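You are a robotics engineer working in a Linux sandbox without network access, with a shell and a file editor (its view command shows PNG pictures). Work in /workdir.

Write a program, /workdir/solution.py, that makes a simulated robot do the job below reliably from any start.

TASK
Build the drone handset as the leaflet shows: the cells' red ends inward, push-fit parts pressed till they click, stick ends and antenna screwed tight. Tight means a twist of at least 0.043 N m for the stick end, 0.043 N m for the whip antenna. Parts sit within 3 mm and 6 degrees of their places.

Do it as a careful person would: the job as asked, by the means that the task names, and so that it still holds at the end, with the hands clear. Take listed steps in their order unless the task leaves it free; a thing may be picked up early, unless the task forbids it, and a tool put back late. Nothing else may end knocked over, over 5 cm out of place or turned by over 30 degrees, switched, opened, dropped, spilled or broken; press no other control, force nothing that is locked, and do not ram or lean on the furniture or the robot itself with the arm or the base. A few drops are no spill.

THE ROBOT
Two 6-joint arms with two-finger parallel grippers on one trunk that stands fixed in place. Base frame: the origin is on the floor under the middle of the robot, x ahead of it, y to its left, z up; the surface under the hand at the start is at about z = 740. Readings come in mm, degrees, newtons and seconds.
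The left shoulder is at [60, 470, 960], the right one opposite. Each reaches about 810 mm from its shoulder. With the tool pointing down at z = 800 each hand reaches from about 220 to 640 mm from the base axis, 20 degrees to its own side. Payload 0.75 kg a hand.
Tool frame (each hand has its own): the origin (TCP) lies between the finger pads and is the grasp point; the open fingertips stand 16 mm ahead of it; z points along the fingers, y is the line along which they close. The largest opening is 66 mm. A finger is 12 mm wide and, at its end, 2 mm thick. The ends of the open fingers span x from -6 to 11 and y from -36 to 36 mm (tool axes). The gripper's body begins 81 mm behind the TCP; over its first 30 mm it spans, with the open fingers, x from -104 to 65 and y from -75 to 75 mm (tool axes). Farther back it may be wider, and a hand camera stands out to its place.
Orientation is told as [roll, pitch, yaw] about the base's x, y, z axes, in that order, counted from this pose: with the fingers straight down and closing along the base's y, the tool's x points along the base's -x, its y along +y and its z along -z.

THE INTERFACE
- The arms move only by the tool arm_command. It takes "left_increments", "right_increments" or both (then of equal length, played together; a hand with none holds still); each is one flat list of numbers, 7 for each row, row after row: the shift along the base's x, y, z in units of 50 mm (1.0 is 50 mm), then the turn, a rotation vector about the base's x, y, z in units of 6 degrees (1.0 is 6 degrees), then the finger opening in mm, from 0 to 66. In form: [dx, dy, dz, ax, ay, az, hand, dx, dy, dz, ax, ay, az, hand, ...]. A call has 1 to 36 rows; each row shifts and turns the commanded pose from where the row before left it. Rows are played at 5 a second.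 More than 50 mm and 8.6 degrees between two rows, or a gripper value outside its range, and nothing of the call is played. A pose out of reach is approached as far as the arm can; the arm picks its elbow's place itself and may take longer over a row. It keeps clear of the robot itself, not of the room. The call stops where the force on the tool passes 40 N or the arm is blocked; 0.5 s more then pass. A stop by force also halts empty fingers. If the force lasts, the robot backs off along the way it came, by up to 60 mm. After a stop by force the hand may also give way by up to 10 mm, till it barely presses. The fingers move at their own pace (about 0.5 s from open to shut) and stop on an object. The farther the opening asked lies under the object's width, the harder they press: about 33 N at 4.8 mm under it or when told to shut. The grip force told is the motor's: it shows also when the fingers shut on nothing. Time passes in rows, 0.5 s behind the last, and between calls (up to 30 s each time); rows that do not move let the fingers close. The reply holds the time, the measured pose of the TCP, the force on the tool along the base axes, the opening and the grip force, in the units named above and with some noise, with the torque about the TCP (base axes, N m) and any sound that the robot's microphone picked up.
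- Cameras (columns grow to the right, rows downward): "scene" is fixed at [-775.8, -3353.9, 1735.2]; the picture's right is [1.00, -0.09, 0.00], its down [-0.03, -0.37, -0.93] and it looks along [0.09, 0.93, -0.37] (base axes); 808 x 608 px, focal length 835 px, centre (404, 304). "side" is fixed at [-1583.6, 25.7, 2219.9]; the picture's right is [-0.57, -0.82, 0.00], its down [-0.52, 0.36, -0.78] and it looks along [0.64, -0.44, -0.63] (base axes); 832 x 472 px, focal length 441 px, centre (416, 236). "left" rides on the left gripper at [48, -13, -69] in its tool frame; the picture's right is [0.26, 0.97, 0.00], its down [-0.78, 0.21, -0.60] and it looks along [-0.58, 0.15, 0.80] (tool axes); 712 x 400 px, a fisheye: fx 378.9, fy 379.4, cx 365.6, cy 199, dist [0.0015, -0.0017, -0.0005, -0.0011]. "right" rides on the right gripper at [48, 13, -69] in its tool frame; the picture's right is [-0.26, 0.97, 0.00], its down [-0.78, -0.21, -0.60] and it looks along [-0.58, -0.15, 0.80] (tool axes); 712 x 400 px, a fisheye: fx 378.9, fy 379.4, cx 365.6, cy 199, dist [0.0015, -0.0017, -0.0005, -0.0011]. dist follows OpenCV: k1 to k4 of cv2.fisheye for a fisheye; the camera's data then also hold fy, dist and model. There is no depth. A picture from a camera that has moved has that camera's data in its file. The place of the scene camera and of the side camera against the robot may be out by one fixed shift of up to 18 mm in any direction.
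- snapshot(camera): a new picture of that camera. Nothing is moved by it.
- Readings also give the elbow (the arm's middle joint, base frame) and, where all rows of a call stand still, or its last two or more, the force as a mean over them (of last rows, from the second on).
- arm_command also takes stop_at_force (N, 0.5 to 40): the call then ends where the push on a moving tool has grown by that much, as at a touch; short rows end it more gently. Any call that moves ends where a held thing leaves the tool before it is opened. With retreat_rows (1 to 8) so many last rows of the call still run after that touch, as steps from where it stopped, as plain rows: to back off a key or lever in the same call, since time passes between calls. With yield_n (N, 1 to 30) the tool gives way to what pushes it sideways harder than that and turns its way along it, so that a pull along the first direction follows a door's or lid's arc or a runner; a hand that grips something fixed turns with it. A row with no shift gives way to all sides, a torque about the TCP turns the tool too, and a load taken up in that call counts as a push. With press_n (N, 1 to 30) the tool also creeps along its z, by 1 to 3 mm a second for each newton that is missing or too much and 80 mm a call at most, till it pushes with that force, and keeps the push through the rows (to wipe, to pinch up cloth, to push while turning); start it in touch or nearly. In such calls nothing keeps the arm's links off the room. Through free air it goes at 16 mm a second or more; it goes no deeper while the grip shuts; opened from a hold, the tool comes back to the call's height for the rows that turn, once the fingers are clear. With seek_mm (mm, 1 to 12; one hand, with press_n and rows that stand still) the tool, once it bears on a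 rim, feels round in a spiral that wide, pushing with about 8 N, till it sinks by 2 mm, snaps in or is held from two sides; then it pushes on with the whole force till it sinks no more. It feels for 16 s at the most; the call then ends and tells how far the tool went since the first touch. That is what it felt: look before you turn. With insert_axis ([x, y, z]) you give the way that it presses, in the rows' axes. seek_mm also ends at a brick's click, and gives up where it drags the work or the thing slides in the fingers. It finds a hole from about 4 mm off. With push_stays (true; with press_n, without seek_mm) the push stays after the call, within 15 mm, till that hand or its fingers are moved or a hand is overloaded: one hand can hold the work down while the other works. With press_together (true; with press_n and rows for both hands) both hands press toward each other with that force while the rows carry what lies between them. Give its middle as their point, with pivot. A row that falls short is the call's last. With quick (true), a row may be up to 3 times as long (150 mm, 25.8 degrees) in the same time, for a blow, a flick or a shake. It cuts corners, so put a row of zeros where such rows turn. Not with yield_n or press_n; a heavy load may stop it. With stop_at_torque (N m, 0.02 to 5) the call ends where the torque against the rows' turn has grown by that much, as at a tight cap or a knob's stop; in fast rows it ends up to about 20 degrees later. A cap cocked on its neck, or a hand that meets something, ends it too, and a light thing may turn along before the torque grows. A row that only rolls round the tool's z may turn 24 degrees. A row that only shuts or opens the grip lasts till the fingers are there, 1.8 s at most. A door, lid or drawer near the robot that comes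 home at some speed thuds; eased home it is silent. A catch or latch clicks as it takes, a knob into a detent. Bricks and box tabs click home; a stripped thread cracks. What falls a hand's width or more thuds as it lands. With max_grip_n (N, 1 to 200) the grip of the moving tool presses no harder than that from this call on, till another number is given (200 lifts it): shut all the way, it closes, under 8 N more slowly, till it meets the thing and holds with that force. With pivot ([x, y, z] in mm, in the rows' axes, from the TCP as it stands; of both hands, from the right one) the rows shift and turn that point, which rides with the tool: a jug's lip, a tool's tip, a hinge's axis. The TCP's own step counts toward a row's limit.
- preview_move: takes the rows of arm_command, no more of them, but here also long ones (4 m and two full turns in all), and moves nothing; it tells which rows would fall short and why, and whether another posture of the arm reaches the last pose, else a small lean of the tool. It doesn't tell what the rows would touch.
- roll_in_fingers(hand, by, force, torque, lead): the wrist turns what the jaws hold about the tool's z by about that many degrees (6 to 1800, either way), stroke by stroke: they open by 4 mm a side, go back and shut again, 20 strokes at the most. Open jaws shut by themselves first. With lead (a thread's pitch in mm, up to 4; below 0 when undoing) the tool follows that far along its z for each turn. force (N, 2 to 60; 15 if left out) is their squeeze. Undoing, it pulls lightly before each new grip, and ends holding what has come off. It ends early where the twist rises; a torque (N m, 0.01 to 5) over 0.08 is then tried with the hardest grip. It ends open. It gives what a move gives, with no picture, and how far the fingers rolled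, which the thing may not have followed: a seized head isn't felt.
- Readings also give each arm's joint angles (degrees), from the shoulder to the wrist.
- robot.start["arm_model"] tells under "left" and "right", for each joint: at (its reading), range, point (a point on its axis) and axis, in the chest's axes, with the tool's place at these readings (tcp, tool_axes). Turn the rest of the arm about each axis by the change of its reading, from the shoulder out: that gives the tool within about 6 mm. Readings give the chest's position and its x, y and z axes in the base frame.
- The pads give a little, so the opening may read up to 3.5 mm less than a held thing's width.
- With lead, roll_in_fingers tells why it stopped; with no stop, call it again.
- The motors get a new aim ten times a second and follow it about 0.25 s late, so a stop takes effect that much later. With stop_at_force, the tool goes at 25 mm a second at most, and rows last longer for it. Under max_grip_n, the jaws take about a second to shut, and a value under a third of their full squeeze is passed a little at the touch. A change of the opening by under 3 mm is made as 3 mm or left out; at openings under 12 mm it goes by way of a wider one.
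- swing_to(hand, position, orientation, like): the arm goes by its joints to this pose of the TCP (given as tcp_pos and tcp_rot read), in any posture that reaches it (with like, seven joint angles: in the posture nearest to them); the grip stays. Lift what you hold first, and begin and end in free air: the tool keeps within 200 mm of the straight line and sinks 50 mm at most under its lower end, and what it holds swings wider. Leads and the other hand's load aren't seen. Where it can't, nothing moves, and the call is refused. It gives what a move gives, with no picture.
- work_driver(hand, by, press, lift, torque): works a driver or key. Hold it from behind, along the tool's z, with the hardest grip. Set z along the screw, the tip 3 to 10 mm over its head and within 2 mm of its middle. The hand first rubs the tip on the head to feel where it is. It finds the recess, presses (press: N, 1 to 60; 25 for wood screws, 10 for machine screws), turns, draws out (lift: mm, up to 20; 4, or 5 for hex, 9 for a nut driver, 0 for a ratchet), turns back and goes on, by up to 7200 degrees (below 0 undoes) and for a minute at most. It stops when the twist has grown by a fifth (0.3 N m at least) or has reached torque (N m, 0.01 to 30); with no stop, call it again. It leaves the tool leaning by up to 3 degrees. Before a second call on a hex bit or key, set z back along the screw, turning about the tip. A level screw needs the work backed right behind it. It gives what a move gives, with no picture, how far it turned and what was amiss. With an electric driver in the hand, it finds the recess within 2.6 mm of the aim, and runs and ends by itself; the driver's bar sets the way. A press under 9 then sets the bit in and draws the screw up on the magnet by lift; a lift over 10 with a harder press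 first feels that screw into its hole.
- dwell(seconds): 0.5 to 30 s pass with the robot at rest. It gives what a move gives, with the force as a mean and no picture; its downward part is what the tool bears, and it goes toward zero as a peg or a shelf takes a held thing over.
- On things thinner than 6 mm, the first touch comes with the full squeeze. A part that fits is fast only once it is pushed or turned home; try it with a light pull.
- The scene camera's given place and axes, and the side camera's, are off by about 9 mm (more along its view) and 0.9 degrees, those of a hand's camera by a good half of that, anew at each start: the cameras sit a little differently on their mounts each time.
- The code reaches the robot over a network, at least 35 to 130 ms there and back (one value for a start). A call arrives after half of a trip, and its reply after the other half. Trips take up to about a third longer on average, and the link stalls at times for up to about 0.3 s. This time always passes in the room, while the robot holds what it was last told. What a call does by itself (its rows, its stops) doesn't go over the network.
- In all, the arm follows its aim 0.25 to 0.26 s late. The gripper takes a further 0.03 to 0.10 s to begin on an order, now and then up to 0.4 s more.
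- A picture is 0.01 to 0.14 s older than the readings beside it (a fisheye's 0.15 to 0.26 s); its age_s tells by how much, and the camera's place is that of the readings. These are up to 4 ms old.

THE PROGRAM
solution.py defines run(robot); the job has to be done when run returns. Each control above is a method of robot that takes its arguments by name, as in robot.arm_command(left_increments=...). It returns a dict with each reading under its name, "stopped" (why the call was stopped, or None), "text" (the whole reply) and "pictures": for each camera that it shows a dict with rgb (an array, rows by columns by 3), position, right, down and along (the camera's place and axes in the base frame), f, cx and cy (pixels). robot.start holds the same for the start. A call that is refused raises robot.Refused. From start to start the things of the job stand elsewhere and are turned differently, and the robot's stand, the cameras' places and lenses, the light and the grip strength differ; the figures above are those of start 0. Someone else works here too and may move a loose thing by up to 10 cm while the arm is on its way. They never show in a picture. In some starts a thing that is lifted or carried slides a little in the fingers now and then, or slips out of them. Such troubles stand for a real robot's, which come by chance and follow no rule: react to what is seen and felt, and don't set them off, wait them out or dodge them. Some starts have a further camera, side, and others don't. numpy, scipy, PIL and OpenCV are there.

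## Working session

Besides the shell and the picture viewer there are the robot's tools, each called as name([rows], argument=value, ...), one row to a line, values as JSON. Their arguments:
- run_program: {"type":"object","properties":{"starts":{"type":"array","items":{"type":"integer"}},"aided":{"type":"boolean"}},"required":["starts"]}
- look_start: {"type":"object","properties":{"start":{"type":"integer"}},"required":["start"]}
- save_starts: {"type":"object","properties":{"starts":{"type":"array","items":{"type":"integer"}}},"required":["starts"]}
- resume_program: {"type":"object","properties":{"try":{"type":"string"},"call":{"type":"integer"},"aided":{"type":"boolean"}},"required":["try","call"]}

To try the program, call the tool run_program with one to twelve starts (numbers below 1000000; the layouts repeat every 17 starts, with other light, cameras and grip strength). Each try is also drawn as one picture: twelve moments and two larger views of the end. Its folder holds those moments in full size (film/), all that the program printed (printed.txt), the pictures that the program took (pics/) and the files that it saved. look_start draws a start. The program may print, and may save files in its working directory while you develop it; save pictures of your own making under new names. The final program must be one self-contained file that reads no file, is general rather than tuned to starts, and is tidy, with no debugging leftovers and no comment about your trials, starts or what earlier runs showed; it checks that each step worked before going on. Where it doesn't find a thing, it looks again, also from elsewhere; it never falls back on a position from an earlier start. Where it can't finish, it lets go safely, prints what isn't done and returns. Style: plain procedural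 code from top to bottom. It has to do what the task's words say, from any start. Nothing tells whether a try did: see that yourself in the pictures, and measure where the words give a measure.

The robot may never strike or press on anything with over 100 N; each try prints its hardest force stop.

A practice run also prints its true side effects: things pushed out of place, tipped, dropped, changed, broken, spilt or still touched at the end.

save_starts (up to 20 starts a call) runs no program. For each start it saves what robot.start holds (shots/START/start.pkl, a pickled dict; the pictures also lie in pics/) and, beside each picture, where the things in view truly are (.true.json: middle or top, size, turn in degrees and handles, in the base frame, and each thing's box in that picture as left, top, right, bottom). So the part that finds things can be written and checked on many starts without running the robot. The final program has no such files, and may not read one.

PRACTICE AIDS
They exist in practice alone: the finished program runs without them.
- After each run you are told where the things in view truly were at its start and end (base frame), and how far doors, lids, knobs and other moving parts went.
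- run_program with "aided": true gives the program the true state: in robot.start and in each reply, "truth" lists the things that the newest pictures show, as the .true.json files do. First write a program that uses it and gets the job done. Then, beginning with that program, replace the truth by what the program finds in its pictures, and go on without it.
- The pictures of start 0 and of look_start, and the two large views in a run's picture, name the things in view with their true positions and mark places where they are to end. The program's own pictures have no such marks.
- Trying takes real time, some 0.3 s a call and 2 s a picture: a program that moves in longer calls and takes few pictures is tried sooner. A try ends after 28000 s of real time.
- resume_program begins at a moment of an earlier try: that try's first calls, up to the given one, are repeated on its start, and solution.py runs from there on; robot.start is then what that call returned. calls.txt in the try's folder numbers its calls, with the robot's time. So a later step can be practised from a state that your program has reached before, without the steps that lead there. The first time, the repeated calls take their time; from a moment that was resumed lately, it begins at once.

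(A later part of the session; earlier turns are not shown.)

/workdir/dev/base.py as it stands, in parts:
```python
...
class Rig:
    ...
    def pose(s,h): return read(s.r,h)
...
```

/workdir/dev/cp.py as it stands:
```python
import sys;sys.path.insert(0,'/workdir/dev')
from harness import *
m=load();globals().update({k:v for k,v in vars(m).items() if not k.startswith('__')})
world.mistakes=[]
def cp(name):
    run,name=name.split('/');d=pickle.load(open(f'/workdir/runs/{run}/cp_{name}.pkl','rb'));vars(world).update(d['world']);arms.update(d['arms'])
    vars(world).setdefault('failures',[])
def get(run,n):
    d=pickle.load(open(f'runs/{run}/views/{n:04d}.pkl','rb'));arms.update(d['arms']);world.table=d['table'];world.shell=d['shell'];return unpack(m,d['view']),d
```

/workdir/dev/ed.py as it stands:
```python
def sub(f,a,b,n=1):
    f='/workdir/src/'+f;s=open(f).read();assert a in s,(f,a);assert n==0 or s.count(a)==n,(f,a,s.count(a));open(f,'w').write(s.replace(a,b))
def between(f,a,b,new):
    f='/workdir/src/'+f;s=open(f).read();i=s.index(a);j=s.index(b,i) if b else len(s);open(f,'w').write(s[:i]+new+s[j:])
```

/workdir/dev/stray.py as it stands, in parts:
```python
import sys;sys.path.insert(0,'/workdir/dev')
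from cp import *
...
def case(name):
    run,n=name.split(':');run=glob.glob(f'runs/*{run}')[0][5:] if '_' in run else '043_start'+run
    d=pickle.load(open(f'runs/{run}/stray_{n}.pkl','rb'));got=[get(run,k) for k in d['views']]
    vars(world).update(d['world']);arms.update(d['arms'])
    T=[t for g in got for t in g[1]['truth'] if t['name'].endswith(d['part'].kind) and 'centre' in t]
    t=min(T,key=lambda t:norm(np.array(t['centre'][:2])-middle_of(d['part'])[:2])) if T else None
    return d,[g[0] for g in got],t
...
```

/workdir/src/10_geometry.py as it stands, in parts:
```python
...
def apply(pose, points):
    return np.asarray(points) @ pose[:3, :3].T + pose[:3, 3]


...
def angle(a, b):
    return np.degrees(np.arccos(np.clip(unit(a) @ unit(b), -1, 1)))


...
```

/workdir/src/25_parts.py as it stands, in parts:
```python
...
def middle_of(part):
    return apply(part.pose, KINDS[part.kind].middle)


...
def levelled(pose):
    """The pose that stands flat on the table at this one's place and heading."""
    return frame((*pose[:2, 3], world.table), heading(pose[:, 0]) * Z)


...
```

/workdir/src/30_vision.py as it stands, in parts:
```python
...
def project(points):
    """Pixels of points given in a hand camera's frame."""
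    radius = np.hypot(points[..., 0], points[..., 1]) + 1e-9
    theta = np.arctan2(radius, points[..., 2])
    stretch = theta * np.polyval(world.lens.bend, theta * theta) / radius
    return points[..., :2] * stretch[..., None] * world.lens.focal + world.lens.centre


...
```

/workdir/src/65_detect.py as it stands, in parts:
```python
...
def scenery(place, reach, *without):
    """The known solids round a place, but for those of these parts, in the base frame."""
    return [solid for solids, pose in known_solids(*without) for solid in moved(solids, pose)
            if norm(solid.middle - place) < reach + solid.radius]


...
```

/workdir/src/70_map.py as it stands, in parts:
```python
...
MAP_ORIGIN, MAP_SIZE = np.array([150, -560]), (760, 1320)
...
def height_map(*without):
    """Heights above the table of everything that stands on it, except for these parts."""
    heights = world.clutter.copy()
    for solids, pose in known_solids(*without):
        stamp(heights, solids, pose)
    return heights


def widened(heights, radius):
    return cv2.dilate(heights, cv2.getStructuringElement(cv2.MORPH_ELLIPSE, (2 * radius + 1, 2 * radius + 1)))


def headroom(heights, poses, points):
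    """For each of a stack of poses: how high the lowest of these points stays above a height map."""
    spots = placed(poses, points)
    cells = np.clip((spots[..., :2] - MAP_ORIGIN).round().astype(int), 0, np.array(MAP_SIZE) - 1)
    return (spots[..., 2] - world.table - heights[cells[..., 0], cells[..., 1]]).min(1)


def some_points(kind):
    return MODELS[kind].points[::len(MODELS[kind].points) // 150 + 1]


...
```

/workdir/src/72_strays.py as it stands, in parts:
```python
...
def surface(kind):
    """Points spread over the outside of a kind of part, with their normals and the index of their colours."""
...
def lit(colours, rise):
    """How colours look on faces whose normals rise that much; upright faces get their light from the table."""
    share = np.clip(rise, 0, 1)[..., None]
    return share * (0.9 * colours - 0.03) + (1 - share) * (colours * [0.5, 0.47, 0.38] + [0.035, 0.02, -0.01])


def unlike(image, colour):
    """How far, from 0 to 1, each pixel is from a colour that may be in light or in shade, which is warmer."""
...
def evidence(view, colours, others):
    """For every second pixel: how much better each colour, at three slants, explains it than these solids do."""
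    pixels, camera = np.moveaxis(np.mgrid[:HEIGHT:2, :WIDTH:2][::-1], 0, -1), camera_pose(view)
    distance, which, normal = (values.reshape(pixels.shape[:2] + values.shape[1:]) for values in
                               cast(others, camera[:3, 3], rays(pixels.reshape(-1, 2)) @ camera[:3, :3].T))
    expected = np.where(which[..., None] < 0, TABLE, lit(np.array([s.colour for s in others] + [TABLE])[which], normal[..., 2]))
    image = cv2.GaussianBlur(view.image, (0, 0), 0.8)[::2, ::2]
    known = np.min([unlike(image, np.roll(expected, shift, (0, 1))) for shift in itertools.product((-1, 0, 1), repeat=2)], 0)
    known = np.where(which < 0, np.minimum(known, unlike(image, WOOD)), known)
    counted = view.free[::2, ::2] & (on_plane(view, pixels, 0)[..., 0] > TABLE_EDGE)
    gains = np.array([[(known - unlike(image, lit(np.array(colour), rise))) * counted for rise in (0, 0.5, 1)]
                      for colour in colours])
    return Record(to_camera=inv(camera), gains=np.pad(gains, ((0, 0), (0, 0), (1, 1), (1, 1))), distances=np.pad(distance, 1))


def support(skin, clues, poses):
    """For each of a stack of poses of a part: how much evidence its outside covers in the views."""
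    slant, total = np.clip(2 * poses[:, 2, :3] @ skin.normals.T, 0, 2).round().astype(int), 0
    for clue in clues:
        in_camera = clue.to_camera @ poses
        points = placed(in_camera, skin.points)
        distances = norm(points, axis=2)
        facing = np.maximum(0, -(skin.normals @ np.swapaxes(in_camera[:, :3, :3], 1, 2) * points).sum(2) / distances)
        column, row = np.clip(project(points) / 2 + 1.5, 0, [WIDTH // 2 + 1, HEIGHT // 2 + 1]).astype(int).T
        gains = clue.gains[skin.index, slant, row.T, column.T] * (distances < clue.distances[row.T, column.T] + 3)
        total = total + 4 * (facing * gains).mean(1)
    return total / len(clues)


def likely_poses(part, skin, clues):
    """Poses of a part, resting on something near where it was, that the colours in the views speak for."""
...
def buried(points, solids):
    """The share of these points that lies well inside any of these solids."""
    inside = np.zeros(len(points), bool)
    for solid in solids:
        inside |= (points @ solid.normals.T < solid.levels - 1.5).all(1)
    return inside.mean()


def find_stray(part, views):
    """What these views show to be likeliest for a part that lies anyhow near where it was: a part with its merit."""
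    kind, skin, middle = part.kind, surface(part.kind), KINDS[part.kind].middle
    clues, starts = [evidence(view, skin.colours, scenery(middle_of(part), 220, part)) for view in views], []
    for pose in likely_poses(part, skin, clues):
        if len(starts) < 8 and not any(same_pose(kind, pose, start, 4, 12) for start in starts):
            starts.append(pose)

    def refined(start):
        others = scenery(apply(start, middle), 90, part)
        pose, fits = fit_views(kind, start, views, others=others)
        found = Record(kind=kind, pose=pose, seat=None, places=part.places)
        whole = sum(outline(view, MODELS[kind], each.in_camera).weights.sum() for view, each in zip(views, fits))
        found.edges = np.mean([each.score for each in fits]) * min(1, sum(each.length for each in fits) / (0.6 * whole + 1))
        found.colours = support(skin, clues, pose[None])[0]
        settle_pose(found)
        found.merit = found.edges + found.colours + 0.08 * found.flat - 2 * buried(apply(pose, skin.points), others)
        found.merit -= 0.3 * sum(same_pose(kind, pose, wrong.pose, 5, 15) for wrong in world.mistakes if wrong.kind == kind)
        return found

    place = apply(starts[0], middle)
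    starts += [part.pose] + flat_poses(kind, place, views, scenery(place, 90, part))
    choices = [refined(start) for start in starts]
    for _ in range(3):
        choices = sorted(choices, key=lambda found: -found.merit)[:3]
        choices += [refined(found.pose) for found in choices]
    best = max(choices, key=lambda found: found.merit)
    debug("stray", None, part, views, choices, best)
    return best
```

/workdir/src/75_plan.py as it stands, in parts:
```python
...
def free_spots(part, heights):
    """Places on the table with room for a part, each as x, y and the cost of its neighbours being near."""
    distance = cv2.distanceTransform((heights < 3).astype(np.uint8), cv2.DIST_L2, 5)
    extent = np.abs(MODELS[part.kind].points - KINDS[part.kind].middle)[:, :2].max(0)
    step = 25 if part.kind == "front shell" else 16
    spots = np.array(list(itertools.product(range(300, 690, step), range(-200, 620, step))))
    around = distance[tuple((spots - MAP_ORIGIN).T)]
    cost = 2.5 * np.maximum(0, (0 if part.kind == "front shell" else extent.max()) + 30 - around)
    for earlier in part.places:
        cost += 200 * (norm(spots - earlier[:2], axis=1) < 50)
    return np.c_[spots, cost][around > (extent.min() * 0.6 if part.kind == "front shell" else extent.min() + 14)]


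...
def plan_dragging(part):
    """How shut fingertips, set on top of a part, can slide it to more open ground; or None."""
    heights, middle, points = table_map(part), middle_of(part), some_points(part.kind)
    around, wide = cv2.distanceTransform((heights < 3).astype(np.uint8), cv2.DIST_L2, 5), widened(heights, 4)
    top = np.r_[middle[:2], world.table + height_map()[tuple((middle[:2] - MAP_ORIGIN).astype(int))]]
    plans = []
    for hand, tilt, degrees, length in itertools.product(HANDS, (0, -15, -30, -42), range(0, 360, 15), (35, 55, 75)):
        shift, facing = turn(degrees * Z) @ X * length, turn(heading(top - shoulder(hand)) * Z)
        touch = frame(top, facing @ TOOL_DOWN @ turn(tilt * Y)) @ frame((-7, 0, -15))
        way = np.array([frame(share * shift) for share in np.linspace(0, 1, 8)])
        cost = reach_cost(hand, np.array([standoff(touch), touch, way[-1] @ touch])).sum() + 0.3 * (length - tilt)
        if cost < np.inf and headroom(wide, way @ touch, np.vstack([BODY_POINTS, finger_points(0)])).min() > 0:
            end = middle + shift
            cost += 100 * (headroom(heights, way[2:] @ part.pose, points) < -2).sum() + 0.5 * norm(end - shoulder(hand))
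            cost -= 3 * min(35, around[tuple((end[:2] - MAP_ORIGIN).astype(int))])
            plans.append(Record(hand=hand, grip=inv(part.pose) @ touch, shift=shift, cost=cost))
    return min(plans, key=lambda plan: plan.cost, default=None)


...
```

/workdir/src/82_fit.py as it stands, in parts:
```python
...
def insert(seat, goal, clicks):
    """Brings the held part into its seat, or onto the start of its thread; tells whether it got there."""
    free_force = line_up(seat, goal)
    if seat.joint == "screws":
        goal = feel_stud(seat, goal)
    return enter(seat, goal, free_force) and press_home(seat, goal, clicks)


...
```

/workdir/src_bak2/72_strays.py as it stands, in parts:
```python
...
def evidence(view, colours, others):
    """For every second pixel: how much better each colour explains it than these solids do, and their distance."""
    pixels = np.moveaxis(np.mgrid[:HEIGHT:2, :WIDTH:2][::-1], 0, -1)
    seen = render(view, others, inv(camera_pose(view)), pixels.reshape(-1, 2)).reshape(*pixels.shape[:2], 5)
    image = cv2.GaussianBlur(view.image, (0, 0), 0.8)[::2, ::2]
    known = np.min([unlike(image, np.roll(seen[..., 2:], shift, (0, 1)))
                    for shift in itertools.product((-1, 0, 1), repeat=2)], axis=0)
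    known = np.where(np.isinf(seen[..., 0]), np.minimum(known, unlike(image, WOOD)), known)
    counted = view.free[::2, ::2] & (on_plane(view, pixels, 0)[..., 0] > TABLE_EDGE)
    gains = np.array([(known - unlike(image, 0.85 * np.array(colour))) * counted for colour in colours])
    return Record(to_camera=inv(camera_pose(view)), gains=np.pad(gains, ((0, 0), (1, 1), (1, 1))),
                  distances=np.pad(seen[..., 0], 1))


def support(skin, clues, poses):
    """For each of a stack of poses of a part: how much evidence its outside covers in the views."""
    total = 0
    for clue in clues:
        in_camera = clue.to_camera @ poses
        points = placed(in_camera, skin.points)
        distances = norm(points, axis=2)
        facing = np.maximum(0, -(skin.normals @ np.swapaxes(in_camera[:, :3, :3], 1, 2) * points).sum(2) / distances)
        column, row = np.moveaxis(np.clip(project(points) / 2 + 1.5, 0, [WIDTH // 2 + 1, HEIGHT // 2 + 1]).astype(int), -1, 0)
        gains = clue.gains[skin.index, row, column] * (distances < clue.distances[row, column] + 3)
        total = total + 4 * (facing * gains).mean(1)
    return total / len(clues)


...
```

View /tmp/m.jpg

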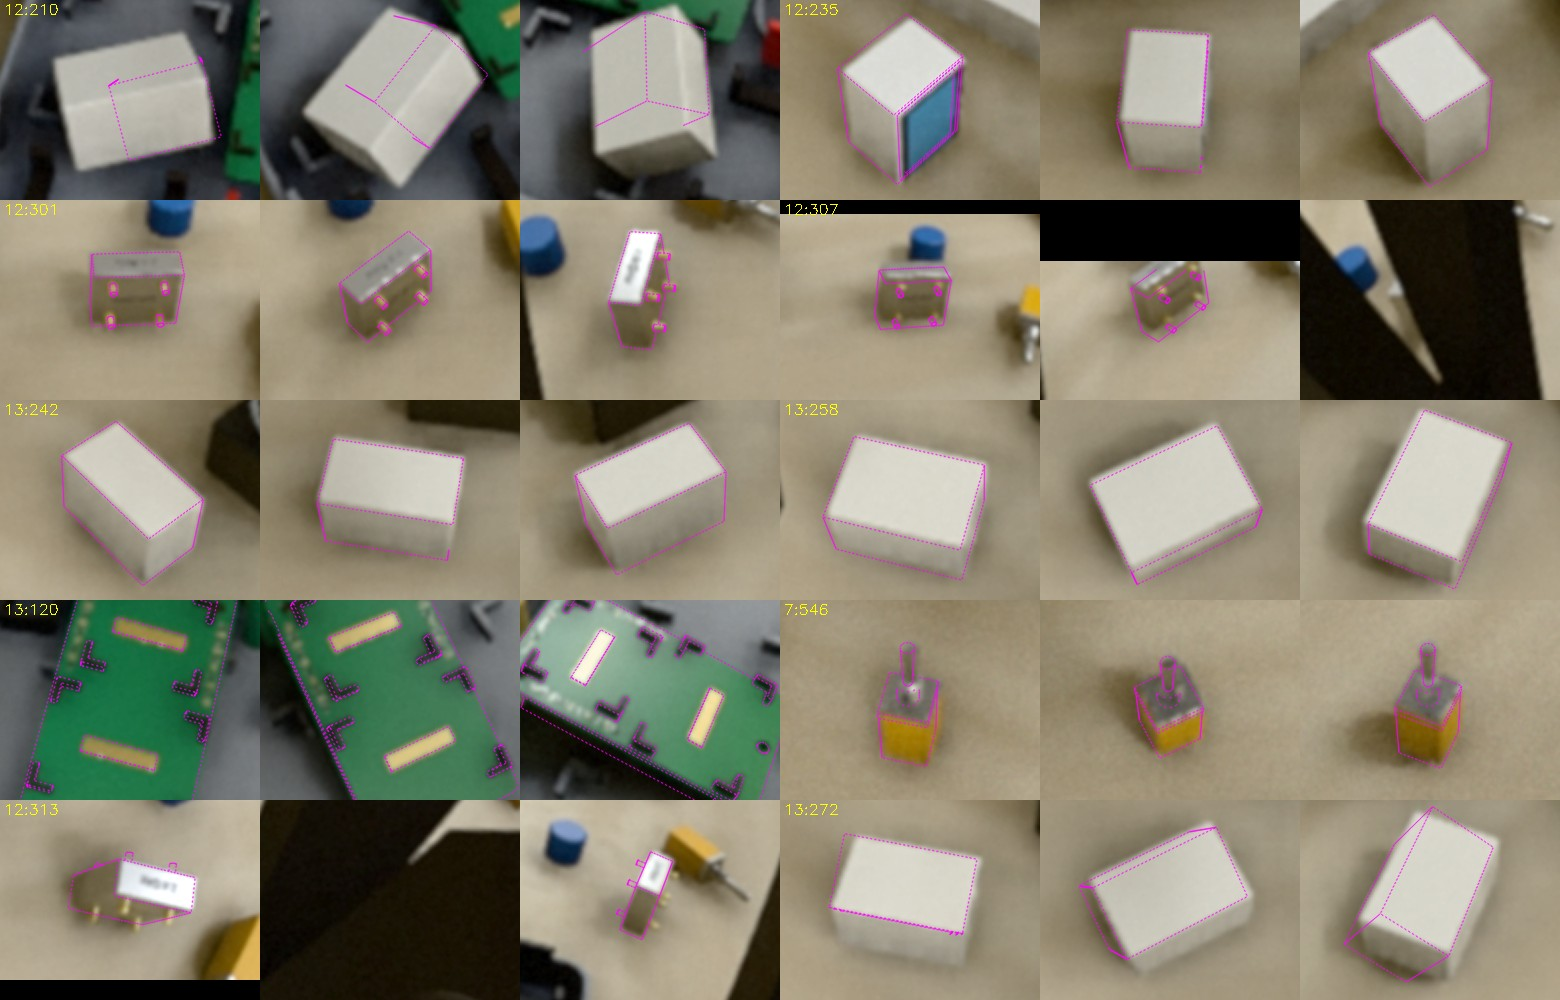

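```bash
cd /workdir && cat > /tmp/a.py <<'E'
import sys;sys.path.insert(0,'/workdir/dev')
from stray import *
d,views,t=case('12:210');p=d['best'];kind=p.kind;skin=surface(kind);others=scenery(middle_of(p),220,d['part'])
clues=[evidence(v,skin.colours,others) for v in views]
print(p.edges,p.colours,support(skin,clues,p.pose[None]),buried(apply(p.pose,skin.points),others),headroom(height_map(d['part']),p.pose[None],some_points(kind)))
L=likely_poses(d['part'],skin,clues);print(support(skin,clues,L[:100:8]),[round(angle(l[:3,2],Z)) for l in L[:100:8]])
k=skin.colours.index(WHITE);ims=[]
for v,c in zip(views,clues):
    u=(project(apply(c.to_camera,middle_of(p)))/2).astype(int)
    ims.append(np.hstack([cv2.resize(np.pad(c.gains[k,s],50)[u[1]+20:u[1]+80,u[0]+15:u[0]+85][::-1,::-1],None,fx=4,fy=4,interpolation=0) for s in range(3)]))
cv2.imwrite('/tmp/m.jpg',(128+127*np.vstack(ims)).astype(np.uint8))
E
python3 /tmp/a.py
```

```text
0.7859132490458478 0.5384344525285861 [0.55] 0.0 [-2.4]
[0.73 0.73 0.72 0.72 0.67 0.67 0.64 0.64 0.64 0.64 0.62 0.61 0.6 ] [121, 116, 121, 113, 73, 68, 149, 125, 105, 105, 126, 105, 120]
```

View /tmp/m.jpg

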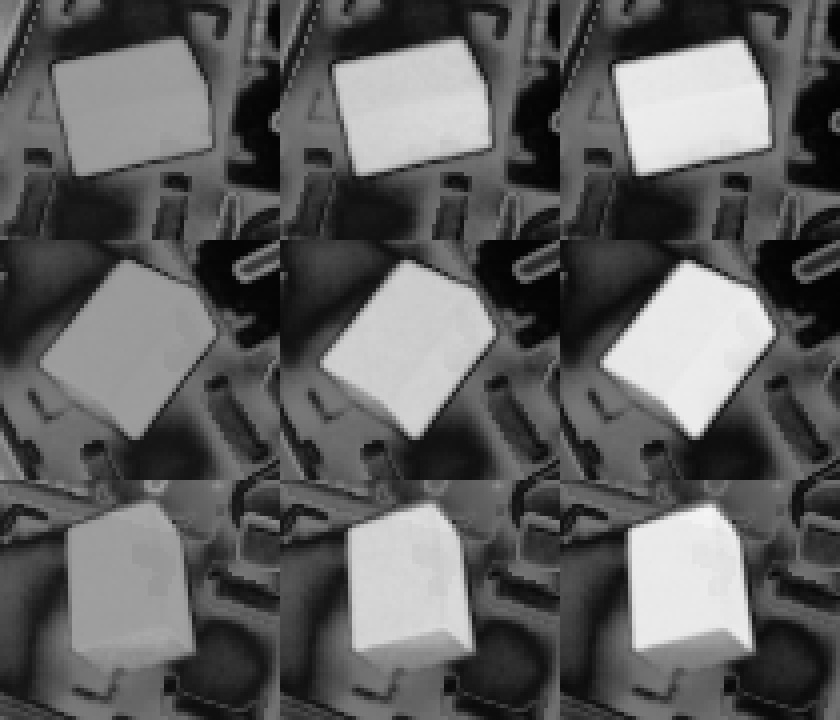

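```bash
cd /workdir && cat > /tmp/e.py <<'E'
import sys;sys.path.insert(0,'/workdir/dev')
from ed import *
f='72_strays.py'
sub(f,'how much better each colour, at three slants, explains it than these solids do."""','how much better each colour explains it than these solids do, and their distance."""')
sub(f,'''    gains = np.array([[(known - unlike(image, lit(np.array(colour), rise))) * counted for rise in (0, 0.5, 1)]
                      for colour in colours])
    return Record(to_camera=inv(camera), gains=np.pad(gains, ((0, 0), (0, 0), (1, 1), (1, 1))), distances=np.pad(distance, 1))''',
'''    own = np.min([[unlike(image, lit(np.array(colour), rise)) for colour in colours] for rise in (0, 0.5, 1)], 0)
    gains = np.pad((known - own - 0.05) * counted, ((0, 0), (1, 1), (1, 1)))
    return Record(to_camera=inv(camera), gains=gains, distances=np.pad(distance, 1))''')
sub(f,'''    slant, total = np.clip(2 * poses[:, 2, :3] @ skin.normals.T, 0, 2).round().astype(int), 0
''','''    total = 0
''')
sub(f,'gains[skin.index, slant, row.T','gains[skin.index, row.T')
sub(f,'''        found.merit = found.edges + found.colours + 0.08 * found.flat - 2 * buried(apply(pose, skin.points), others)
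''','''        propped = headroom(props, levelled(pose)[None] @ inv(levelled(pose)) @ pose * [[1], [1], [0], [1]], skin.points)[0] < -world.table - 3
        found.merit = found.edges + found.colours - 2 * buried(apply(pose, skin.points), others)
        found.merit += 0.08 if found.flat else 0 if propped else -0.2
''')
sub(f,'''        propped = headroom(props, levelled(pose)[None] @ inv(levelled(pose)) @ pose * [[1], [1], [0], [1]], skin.points)[0] < -world.table - 3
''','''        propped = height_at(props, apply(pose, skin.points)).max() > 3
''')
sub(f,'''    clues, starts = [evidence(view, skin.colours, scenery(middle_of(part), 220, part)) for view in views], []
''','''    clues = [evidence(view, skin.colours, scenery(middle_of(part), 220, part)) for view in views]
    props, starts = widened(height_map(part), 3), []
''')
sub(f,'if len(starts) < 8 and','if len(starts) < 10 and')
f='70_map.py'
sub(f,'''def headroom(heights, poses, points):''','''def height_at(heights, spots):
    cells = np.clip((spots[..., :2] - MAP_ORIGIN).round().astype(int), 0, np.array(MAP_SIZE) - 1)
    return heights[cells[..., 0], cells[..., 1]]


def headroom(heights, poses, points):''')
sub(f,'''    cells = np.clip((spots[..., :2] - MAP_ORIGIN).round().astype(int), 0, np.array(MAP_SIZE) - 1)
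    return (spots[..., 2] - world.table - heights[cells[..., 0], cells[..., 1]]).min(1)''','''    return (spots[..., 2] - world.table - height_at(heights, spots)).min(1)''')
f='75_plan.py'
sub(f,'height_map()[tuple((middle[:2] - MAP_ORIGIN).astype(int))]]','height_at(height_map(), middle)]')
sub(f,'around[tuple((end[:2] - MAP_ORIGIN).astype(int))])','height_at(around, end))')
sub(f,'around = distance[tuple((spots - MAP_ORIGIN).T)]','around = height_at(distance, spots)')
E
python3 /tmp/e.py; (python3 dev/stray.py 12:334 12:340 12:348 12:1226 13:144 13:167 13:284 13:299 9:1271 9:1146 > /tmp/o2; cp /tmp/m.jpg /tmp/m2.jpg) & sleep 8; sed 's#/tmp/m.jpg#/tmp/m1.jpg#' dev/stray.py > /tmp/s1.py; python3 /tmp/s1.py 12:210 12:235 12:301 12:307 13:242 13:258 13:120 7:546 12:313 13:272; wait; cat /tmp/o2
```

```text
12:210 display e0.79 c0.56 m1.35  tilt 158 true 156 off [-0. -2.  0.] 32s
12:235 display e0.64 c0.37 m1.09 flat tilt 90 true 90 off [-3.  0.  1.] 29s
12:301 radio module e0.62 c0.25 m0.75 flat tilt 90 true 90 off [ 4. -3.  1.] 29s
12:307 radio module e0.34 c0.44 m0.62  tilt 49 true 90 off [ 2. -3.  0.] 25s
13:242 display e0.60 c0.21 m0.88 flat tilt 90 true 90 off [-1. -1. -0.] 31s
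13:258 display e0.61 c0.15 m0.84 flat tilt 180 true 180 off [-3. -2.  0.] 34s
13:120 main board e0.59 c0.50 m1.08  tilt 18 true 18 off [-1. -1.  1.] 48s
7:546 switch e0.39 c0.27 m0.74 flat tilt 0 true 0 off [ 0. -1. -0.] 25s
12:313 radio module e0.09 c0.25 m0.42 flat tilt 0 true 90 off [119. 259.  -5.] 25s
13:272 display e0.58 c0.15 m0.81 flat tilt 180 true 180 off [-3. -1.  0.] 32s
12:334 radio module e0.42 c0.00 m0.51 flat tilt 90 true 90 off [-48. 152.   3.] 31s
12:340 radio module e0.07 c0.46 m0.54  tilt 4 true 90 off [110. 166.  12.] 31s
12:348 radio module e0.08 c0.46 m0.55  tilt 8 true 90 off [111. 164.  14.] 27s
12:1226 fan e0.56 c0.58 m1.04  tilt 14 true 16 off [-1.  0.  1.] 26s
13:144 main board e0.63 c0.29 m0.92  tilt 28 true 28 off [-0. -0.  1.] 52s
13:167 main board e0.58 c0.44 m1.02  tilt 20 true 19 off [ 0. -0.  1.] 55s
13:284 display e0.60 c0.18 m0.86 flat tilt 180 true 180 off [-3. -1.  0.] 31s
13:299 display e0.62 c0.14 m0.85 flat tilt 180 true 180 off [-1. -1.  0.] 29s
9:1271 antenna e0.72 c0.76 m1.55 flat tilt 90 true 90 off [-1.  0.  1.] 26s
9:1146 antenna e0.65 c0.40 m1.12 flat tilt 0 true 0 off [-1.  0.  0.] 22s
```

```bash
cd /workdir && wc -l src/*.py && cat go && cat dev/harness.py && ls
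```

```text
   177 src/10_geometry.py
   171 src/20_models.py
    88 src/25_parts.py
   211 src/30_vision.py
   176 src/40_motion.py
   107 src/50_calibration.py
    65 src/60_survey.py
   205 src/65_detect.py
    86 src/70_map.py
   155 src/72_strays.py
   256 src/75_plan.py
   162 src/80_handle.py
   237 src/82_fit.py
    69 src/85_shell.py
   174 src/90_main.py
  2339 total
#!/bin/bash
# usage: go [resume] [upto]
r=None; [ -n "$1" ] && [ "$1" != "-" ] && r="'$1'"
cat > /workdir/solution.py <<F
import sys;sys.path.insert(0,'/workdir/dev')
from harness import *
def run(robot): drive(robot,$r,${2:-19})
F
[ "$r" != None ] && grep -h "CHECKPOINT ${1#*/}\$" /workdir/runs/${1%/*}/trace.txt | tail -1
cd /workdir && python3 -c "
import sys;sys.path.insert(0,'dev')
from harness import *
load()" && python3 -m pyflakes --version >/dev/null 2>&1
true
import os;os.environ["OMP_NUM_THREADS"]="1";os.environ["OPENBLAS_NUM_THREADS"]="1"
import resource,sys,glob,pickle,time,types,traceback,re
import numpy as np,cv2
cv2.setNumThreads(1)
np.set_printoptions(precision=2,suppress=True,linewidth=200)
def source(): return ''.join(open(f).read() for f in sorted(glob.glob('/workdir/src/*.py')))
def load(text=None):
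    m=types.ModuleType('main');sys.modules['main']=m;exec(compile(text or source(),'main.py','exec'),m.__dict__);return m
class Spy:
    def __init__(s,robot,n=0):
        s.robot=robot;s.start=robot.start;s.Refused=robot.Refused;s.n=n;s.f=open('trace.txt','w',buffering=1);s.truth={};s.spent={};s.log=[];s.cap=6000;s.t0=time.time();s.note(robot.start);s.last=robot.start
    def note(s,r):
        if r.get('truth'): s.truth=r['truth']
    def say(s,*a): print(f'[{s.n}]',*a,file=s.f)
    def __getattr__(s,name):
        def call(**kw):
            if time.time()-s.t0>s.cap: raise RuntimeError('time cap')
            t=time.time();r=getattr(s.robot,name)(**kw);s.spent[name]=s.spent.get(name,0)+time.time()-t;s.n+=1;s.note(r)
            if name=='snapshot': s.rgb=r['pictures'][kw['camera']]['rgb'];return r
            s.log.append((s.n,name,kw,{k:v for k,v in r.items() if k not in('pictures','truth')}))
            s.last=r;h=kw.get('hand') or ('right' if 'right_increments' in kw else 'left')
            extra=[l for l in r['text'].split('\n') if not re.match(r'(time|left_|right_|chest|left joints|right joints)',l)]
            rows=len(kw.get(h+'_increments',[]))//7
            s.say(' ',name[:4],h[0],rows,{k:v for k,v in kw.items() if 'incr' not in k and k!='hand'} or '',r[h+'_tcp_pos'],r[h+'_tcp_rot'],'F',r.get(h+'_mean force',r[h+'_ft_force']),'g',r[h+'_finger_gap'],r[h+'_grip_force'],'t',r['time'],r['stopped'] or '',' / '.join(extra))
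            return r
        return call
def overlay(m,view,model,pose,name,label='',crop=True,im=None,**scene):
    e=m.outline(view,model,pose,**scene);s=2
    if im is None: im=cv2.resize((255*np.clip(view.image[...,::-1],0,1)**.8).astype(np.uint8),None,fx=s,fy=s,interpolation=cv2.INTER_CUBIC)
    if len(e.points):
        u=(m.project(m.apply(pose,e.points))+.5)*s-.5
        for p,n in zip(u,e.across):
            t=np.array([n[1],-n[0]])*.7;cv2.line(im,tuple(((p-t)*16).astype(int)),tuple(((p+t)*16).astype(int)),(255,0,255),1,cv2.LINE_AA,4)
    if name is None: return im
    im=im[::-1,::-1].copy();cv2.putText(im,label,(5,20),0,.7,(0,255,255),2);cv2.imwrite(name,im,[1,88])
def pack(v):
    d=dict(vars(v));d.pop('hues',None);d['image']=(np.clip(v.image,0,1.59)*160).round().astype(np.uint8);return d
def unpack(m,d):
    v=m.Record(**d);v.image=d['image'].astype(np.float32)/160;v.hues=m.hues(cv2.GaussianBlur(v.image,(0,0),.8));return v
def instrument(m,spy,keep=True):
    os.makedirs('views',exist_ok=True);take=m.take_view
    def take_view(hand):
        v=take(hand);v.n=spy.n
        if keep: pickle.dump(dict(view=pack(v),arms=m.arms,table=m.world.table,shell=getattr(m.world,'shell',None),truth=spy.truth),open(f'views/{spy.n:04d}.pkl','wb'))
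        return v
    m.take_view=take_view
def checkpoint(m,spy,name):
    w={k:v for k,v in vars(m.world).items() if k not in('robot','reading')}
    pickle.dump(dict(n=spy.n,world=w,arms=m.arms),open(f'cp_{name}.pkl','wb'));spy.say('CHECKPOINT',name)
def restore(m,robot,path):
    d=pickle.load(open(path,'rb'));spy=Spy(robot,d['n']);vars(m.world).update(d['world']);m.arms.update(d['arms']);m.world.robot=spy;vars(m.world).setdefault('clicks',0);m.note(robot.start)
    for a in m.arms.values(): a.holding=getattr(a,'holding',None)
    for k,v in dict(clutter=None,parts=[],reserved=[],rounds=0,clicks=0,failures=[],mistakes=[],doubts=[],goal=(None,None)).items(): vars(m.world).setdefault(k,v)
    return spy
def extra(m,spy,path):
    m.m=m;m.spy=spy;m.overlay=overlay;m.truth_of=truth_of;exec(compile(open(path).read(),path,'exec'),m.__dict__)
def plot(grid,name,w=370,h=240):
    rows=[]
    for row in grid:
        ims=[]
        for x,Ys in row:
            im=np.full((h,w,3),255,np.uint8);Ys=np.array(Ys,float).reshape(len(x),-1);lo,hi=Ys.min(),Ys.max()+1e-9;x=np.array(x,float)
            for y,c in zip(Ys.T,((0,0,220),(0,160,0),(220,0,0),(0,0,0))):
                p=np.c_[40+(x-x.min())/np.ptp(x)*(w-50),h-15-(y-lo)/(hi-lo)*(h-25)].astype(np.int32);cv2.polylines(im,[p],False,c,1,cv2.LINE_AA)
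                for q in p: cv2.circle(im,tuple(q),2,c,-1)
            for t,p in ((f'{hi:.2f}',(0,12)),(f'{lo:.2f}',(0,h-15)),(f'{x.min():.2f}',(40,h-2)),(f'{x.max():.2f}',(w-45,h-2))): cv2.putText(im,t,p,0,.4,(0,0,0))
            ims.append(im)
        rows.append(np.hstack(ims))
    cv2.imwrite(name,np.vstack(rows))
def debugging(m,spy):
    os.makedirs('dbg',exist_ok=True)
    def fmt(a): return np.round(a,1) if isinstance(a,np.ndarray) else round(a,2) if isinstance(a,float) else a
    def debug(tag,part,*a):
        if part is not None:
            view,found,*a=a;im=None
            if a and isinstance(a[0],tuple):
                (model,shell,hidden),*a=a;im=overlay(m,view,model,shell.in_camera,None,hidden=hidden);a=[shell.score,*a]
            overlay(m,view,m.MODELS[part.kind],found.in_camera,f'dbg/{spy.n:04d}_{tag}.jpg',f'{spy.n} {part.kind} {found.score:.2f}',im=im);a=[part.kind,found.score,*a]
        if tag=='views': pickle.dump([pack(v) for v in a[0]],open('survey.pkl','wb'));checkpoint(m,spy,'cal');return
        if tag=='held': return
        if tag=='stray':
            part,views,choices,best=a;w={k:v for k,v in vars(m.world).items() if k not in('robot','reading')}
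            pickle.dump(dict(part=part,views=[v.n for v in views],world=w,arms=m.arms,best=best,truth=spy.truth),open(f'stray_{spy.n}.pkl','wb'))
            a=[part.kind,[(round(float(p.edges),2),round(float(p.colours),2)) for p in sorted(choices,key=lambda p:-p.merit)[:3]],m.middle_of(best),best.pose[2,:3],best.flat,'TRUE',truth_of(m,spy,best)]
        if tag in('work','hand','close','done'): a=[*a,'TRUE',truth_of(m,spy,part)]
        spy.say('#',tag,*map(fmt,a))
    m.debug=debug
def truth_of(m,spy,part):
    T=[t for t in (spy.truth or []) if t['name'].endswith(part.kind) and 'centre' in t]
    h=[h for h,a in m.arms.items() if a.holding is part];c=(m.tool_pose(h[0])@part.in_hand)[:3,3] if h else part.pose[:3,3]
    if not T: return ''
    t=min(T,key=lambda t:np.linalg.norm(np.array(t['centre'])-c));return ' '.join(str(int(v)) for v in (*t['centre'][:2],t['foot_top_z'][0],t['yaw'],t['tilt']))
def drive(robot,resume=None,upto=19,hook=None,skip=True):
    """resume: 'NNN_startS/name' of a checkpoint"""
    m=load();t0=time.time()
    if resume:
        run,name=resume.split('/');spy=restore(m,robot,f'/workdir/runs/{run}/cp_{name}.pkl')
    else: spy=Spy(robot);name='';m.begin(spy)
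    instrument(m,spy);debugging(m,spy)
    if hook: hook(m,spy)
    try:
        if not name: m.get_ready()
        if name=='cal': m.take_stock([unpack(m,d) for d in pickle.load(open(f'/workdir/runs/{run}/survey.pkl','rb'))[:27]])
        if name:
            for h in m.HANDS: m.anchor(h)
        if name in('','cal'):
            spy.say('# parts',[(p.kind,round(float(p.merit),2),p.flat) for p in m.world.parts if p.merit<.5 or not p.flat],'missing',[k for k in m.KINDS if m.missing(k)]);checkpoint(m,spy,'stock')
        if name in('','cal','stock'): m.unstack();m.bring_shell();checkpoint(m,spy,'shell')
        first=sum(p.seat is not None for p in m.world.parts)
        for k in (range(first,upto) if isinstance(upto,int) else upto):
            spy.say('# SEAT',k,m.SEATS[k].kind,'real',round(time.time()-t0))
            try:
                m.fill(m.SEATS[k])
            except m.Trouble as e:
                if not skip: raise
                spy.say('# SKIPPED',e);print('SKIPPED',e)
            checkpoint(m,spy,f'done{k}')
        if upto==19: m.withdraw()
    except Exception as e:
        spy.say('# END',repr(e));spy.say(traceback.format_exc()[-900:]);print('END',repr(e))
    pickle.dump(spy.log,open('log.pkl','wb'))
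    print({k:round(v) for k,v in spy.spent.items()},'calls',spy.n,'sim',spy.last['time'],'real',round(time.time()-t0),'fitted',sum(p.seat is not None for p in m.world.parts),m.world.doubts,'rss',resource.getrusage(0).ru_maxrss//1024,'cpu',round(time.process_time()))

def drops(plan):
    """plan: {start-independent seat index: 'table'|'shell'}; opens the fingers once for each"""
    def hook(m,spy):
        rng=np.random.default_rng(int(abs(spy.start['left_tcp_pos'][0])*10));todo=dict(plan(rng));line_up=m.line_up
        spy.say('# drops',todo)
        def dropping(seat,goal):
            k=[i for i,s in enumerate(m.SEATS) if s is seat][0];how=todo.pop(k,None);part=m.arms['left'].holding
            if how:
                if how=='shell':
                    pose=m.world.shell@m.shifted(goal,np.r_[rng.uniform(-14,14,2),0]);tall=max(s.starts[:,2].max() for s in m.handset_solids());pose[2,3]=m.world.table+tall+8
                    m.travel('left',pose@m.inv(part.in_hand))
                else: m.move('left',m.lifted('left',m.tool_pose('left'),15)@m.frame(rotation=-rng.uniform(0,35)*m.Y))
                spy.say('# FORCED DROP',how);m.move('left',gap=min(66,m.arms['left'].gap+25),pause=3);m.move('left',m.lifted('left',m.tool_pose('left'),25));m.move('left',gap=0,pause=4)
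                m.release('left');raise m.Trouble('forced')
            return line_up(seat,goal)
        m.line_up=dropping
    return hook
dev
go
mont
pics
runs
shots
solution.py
src
src_bak1
src_bak2
start0
tr
ts
up.py
v
```

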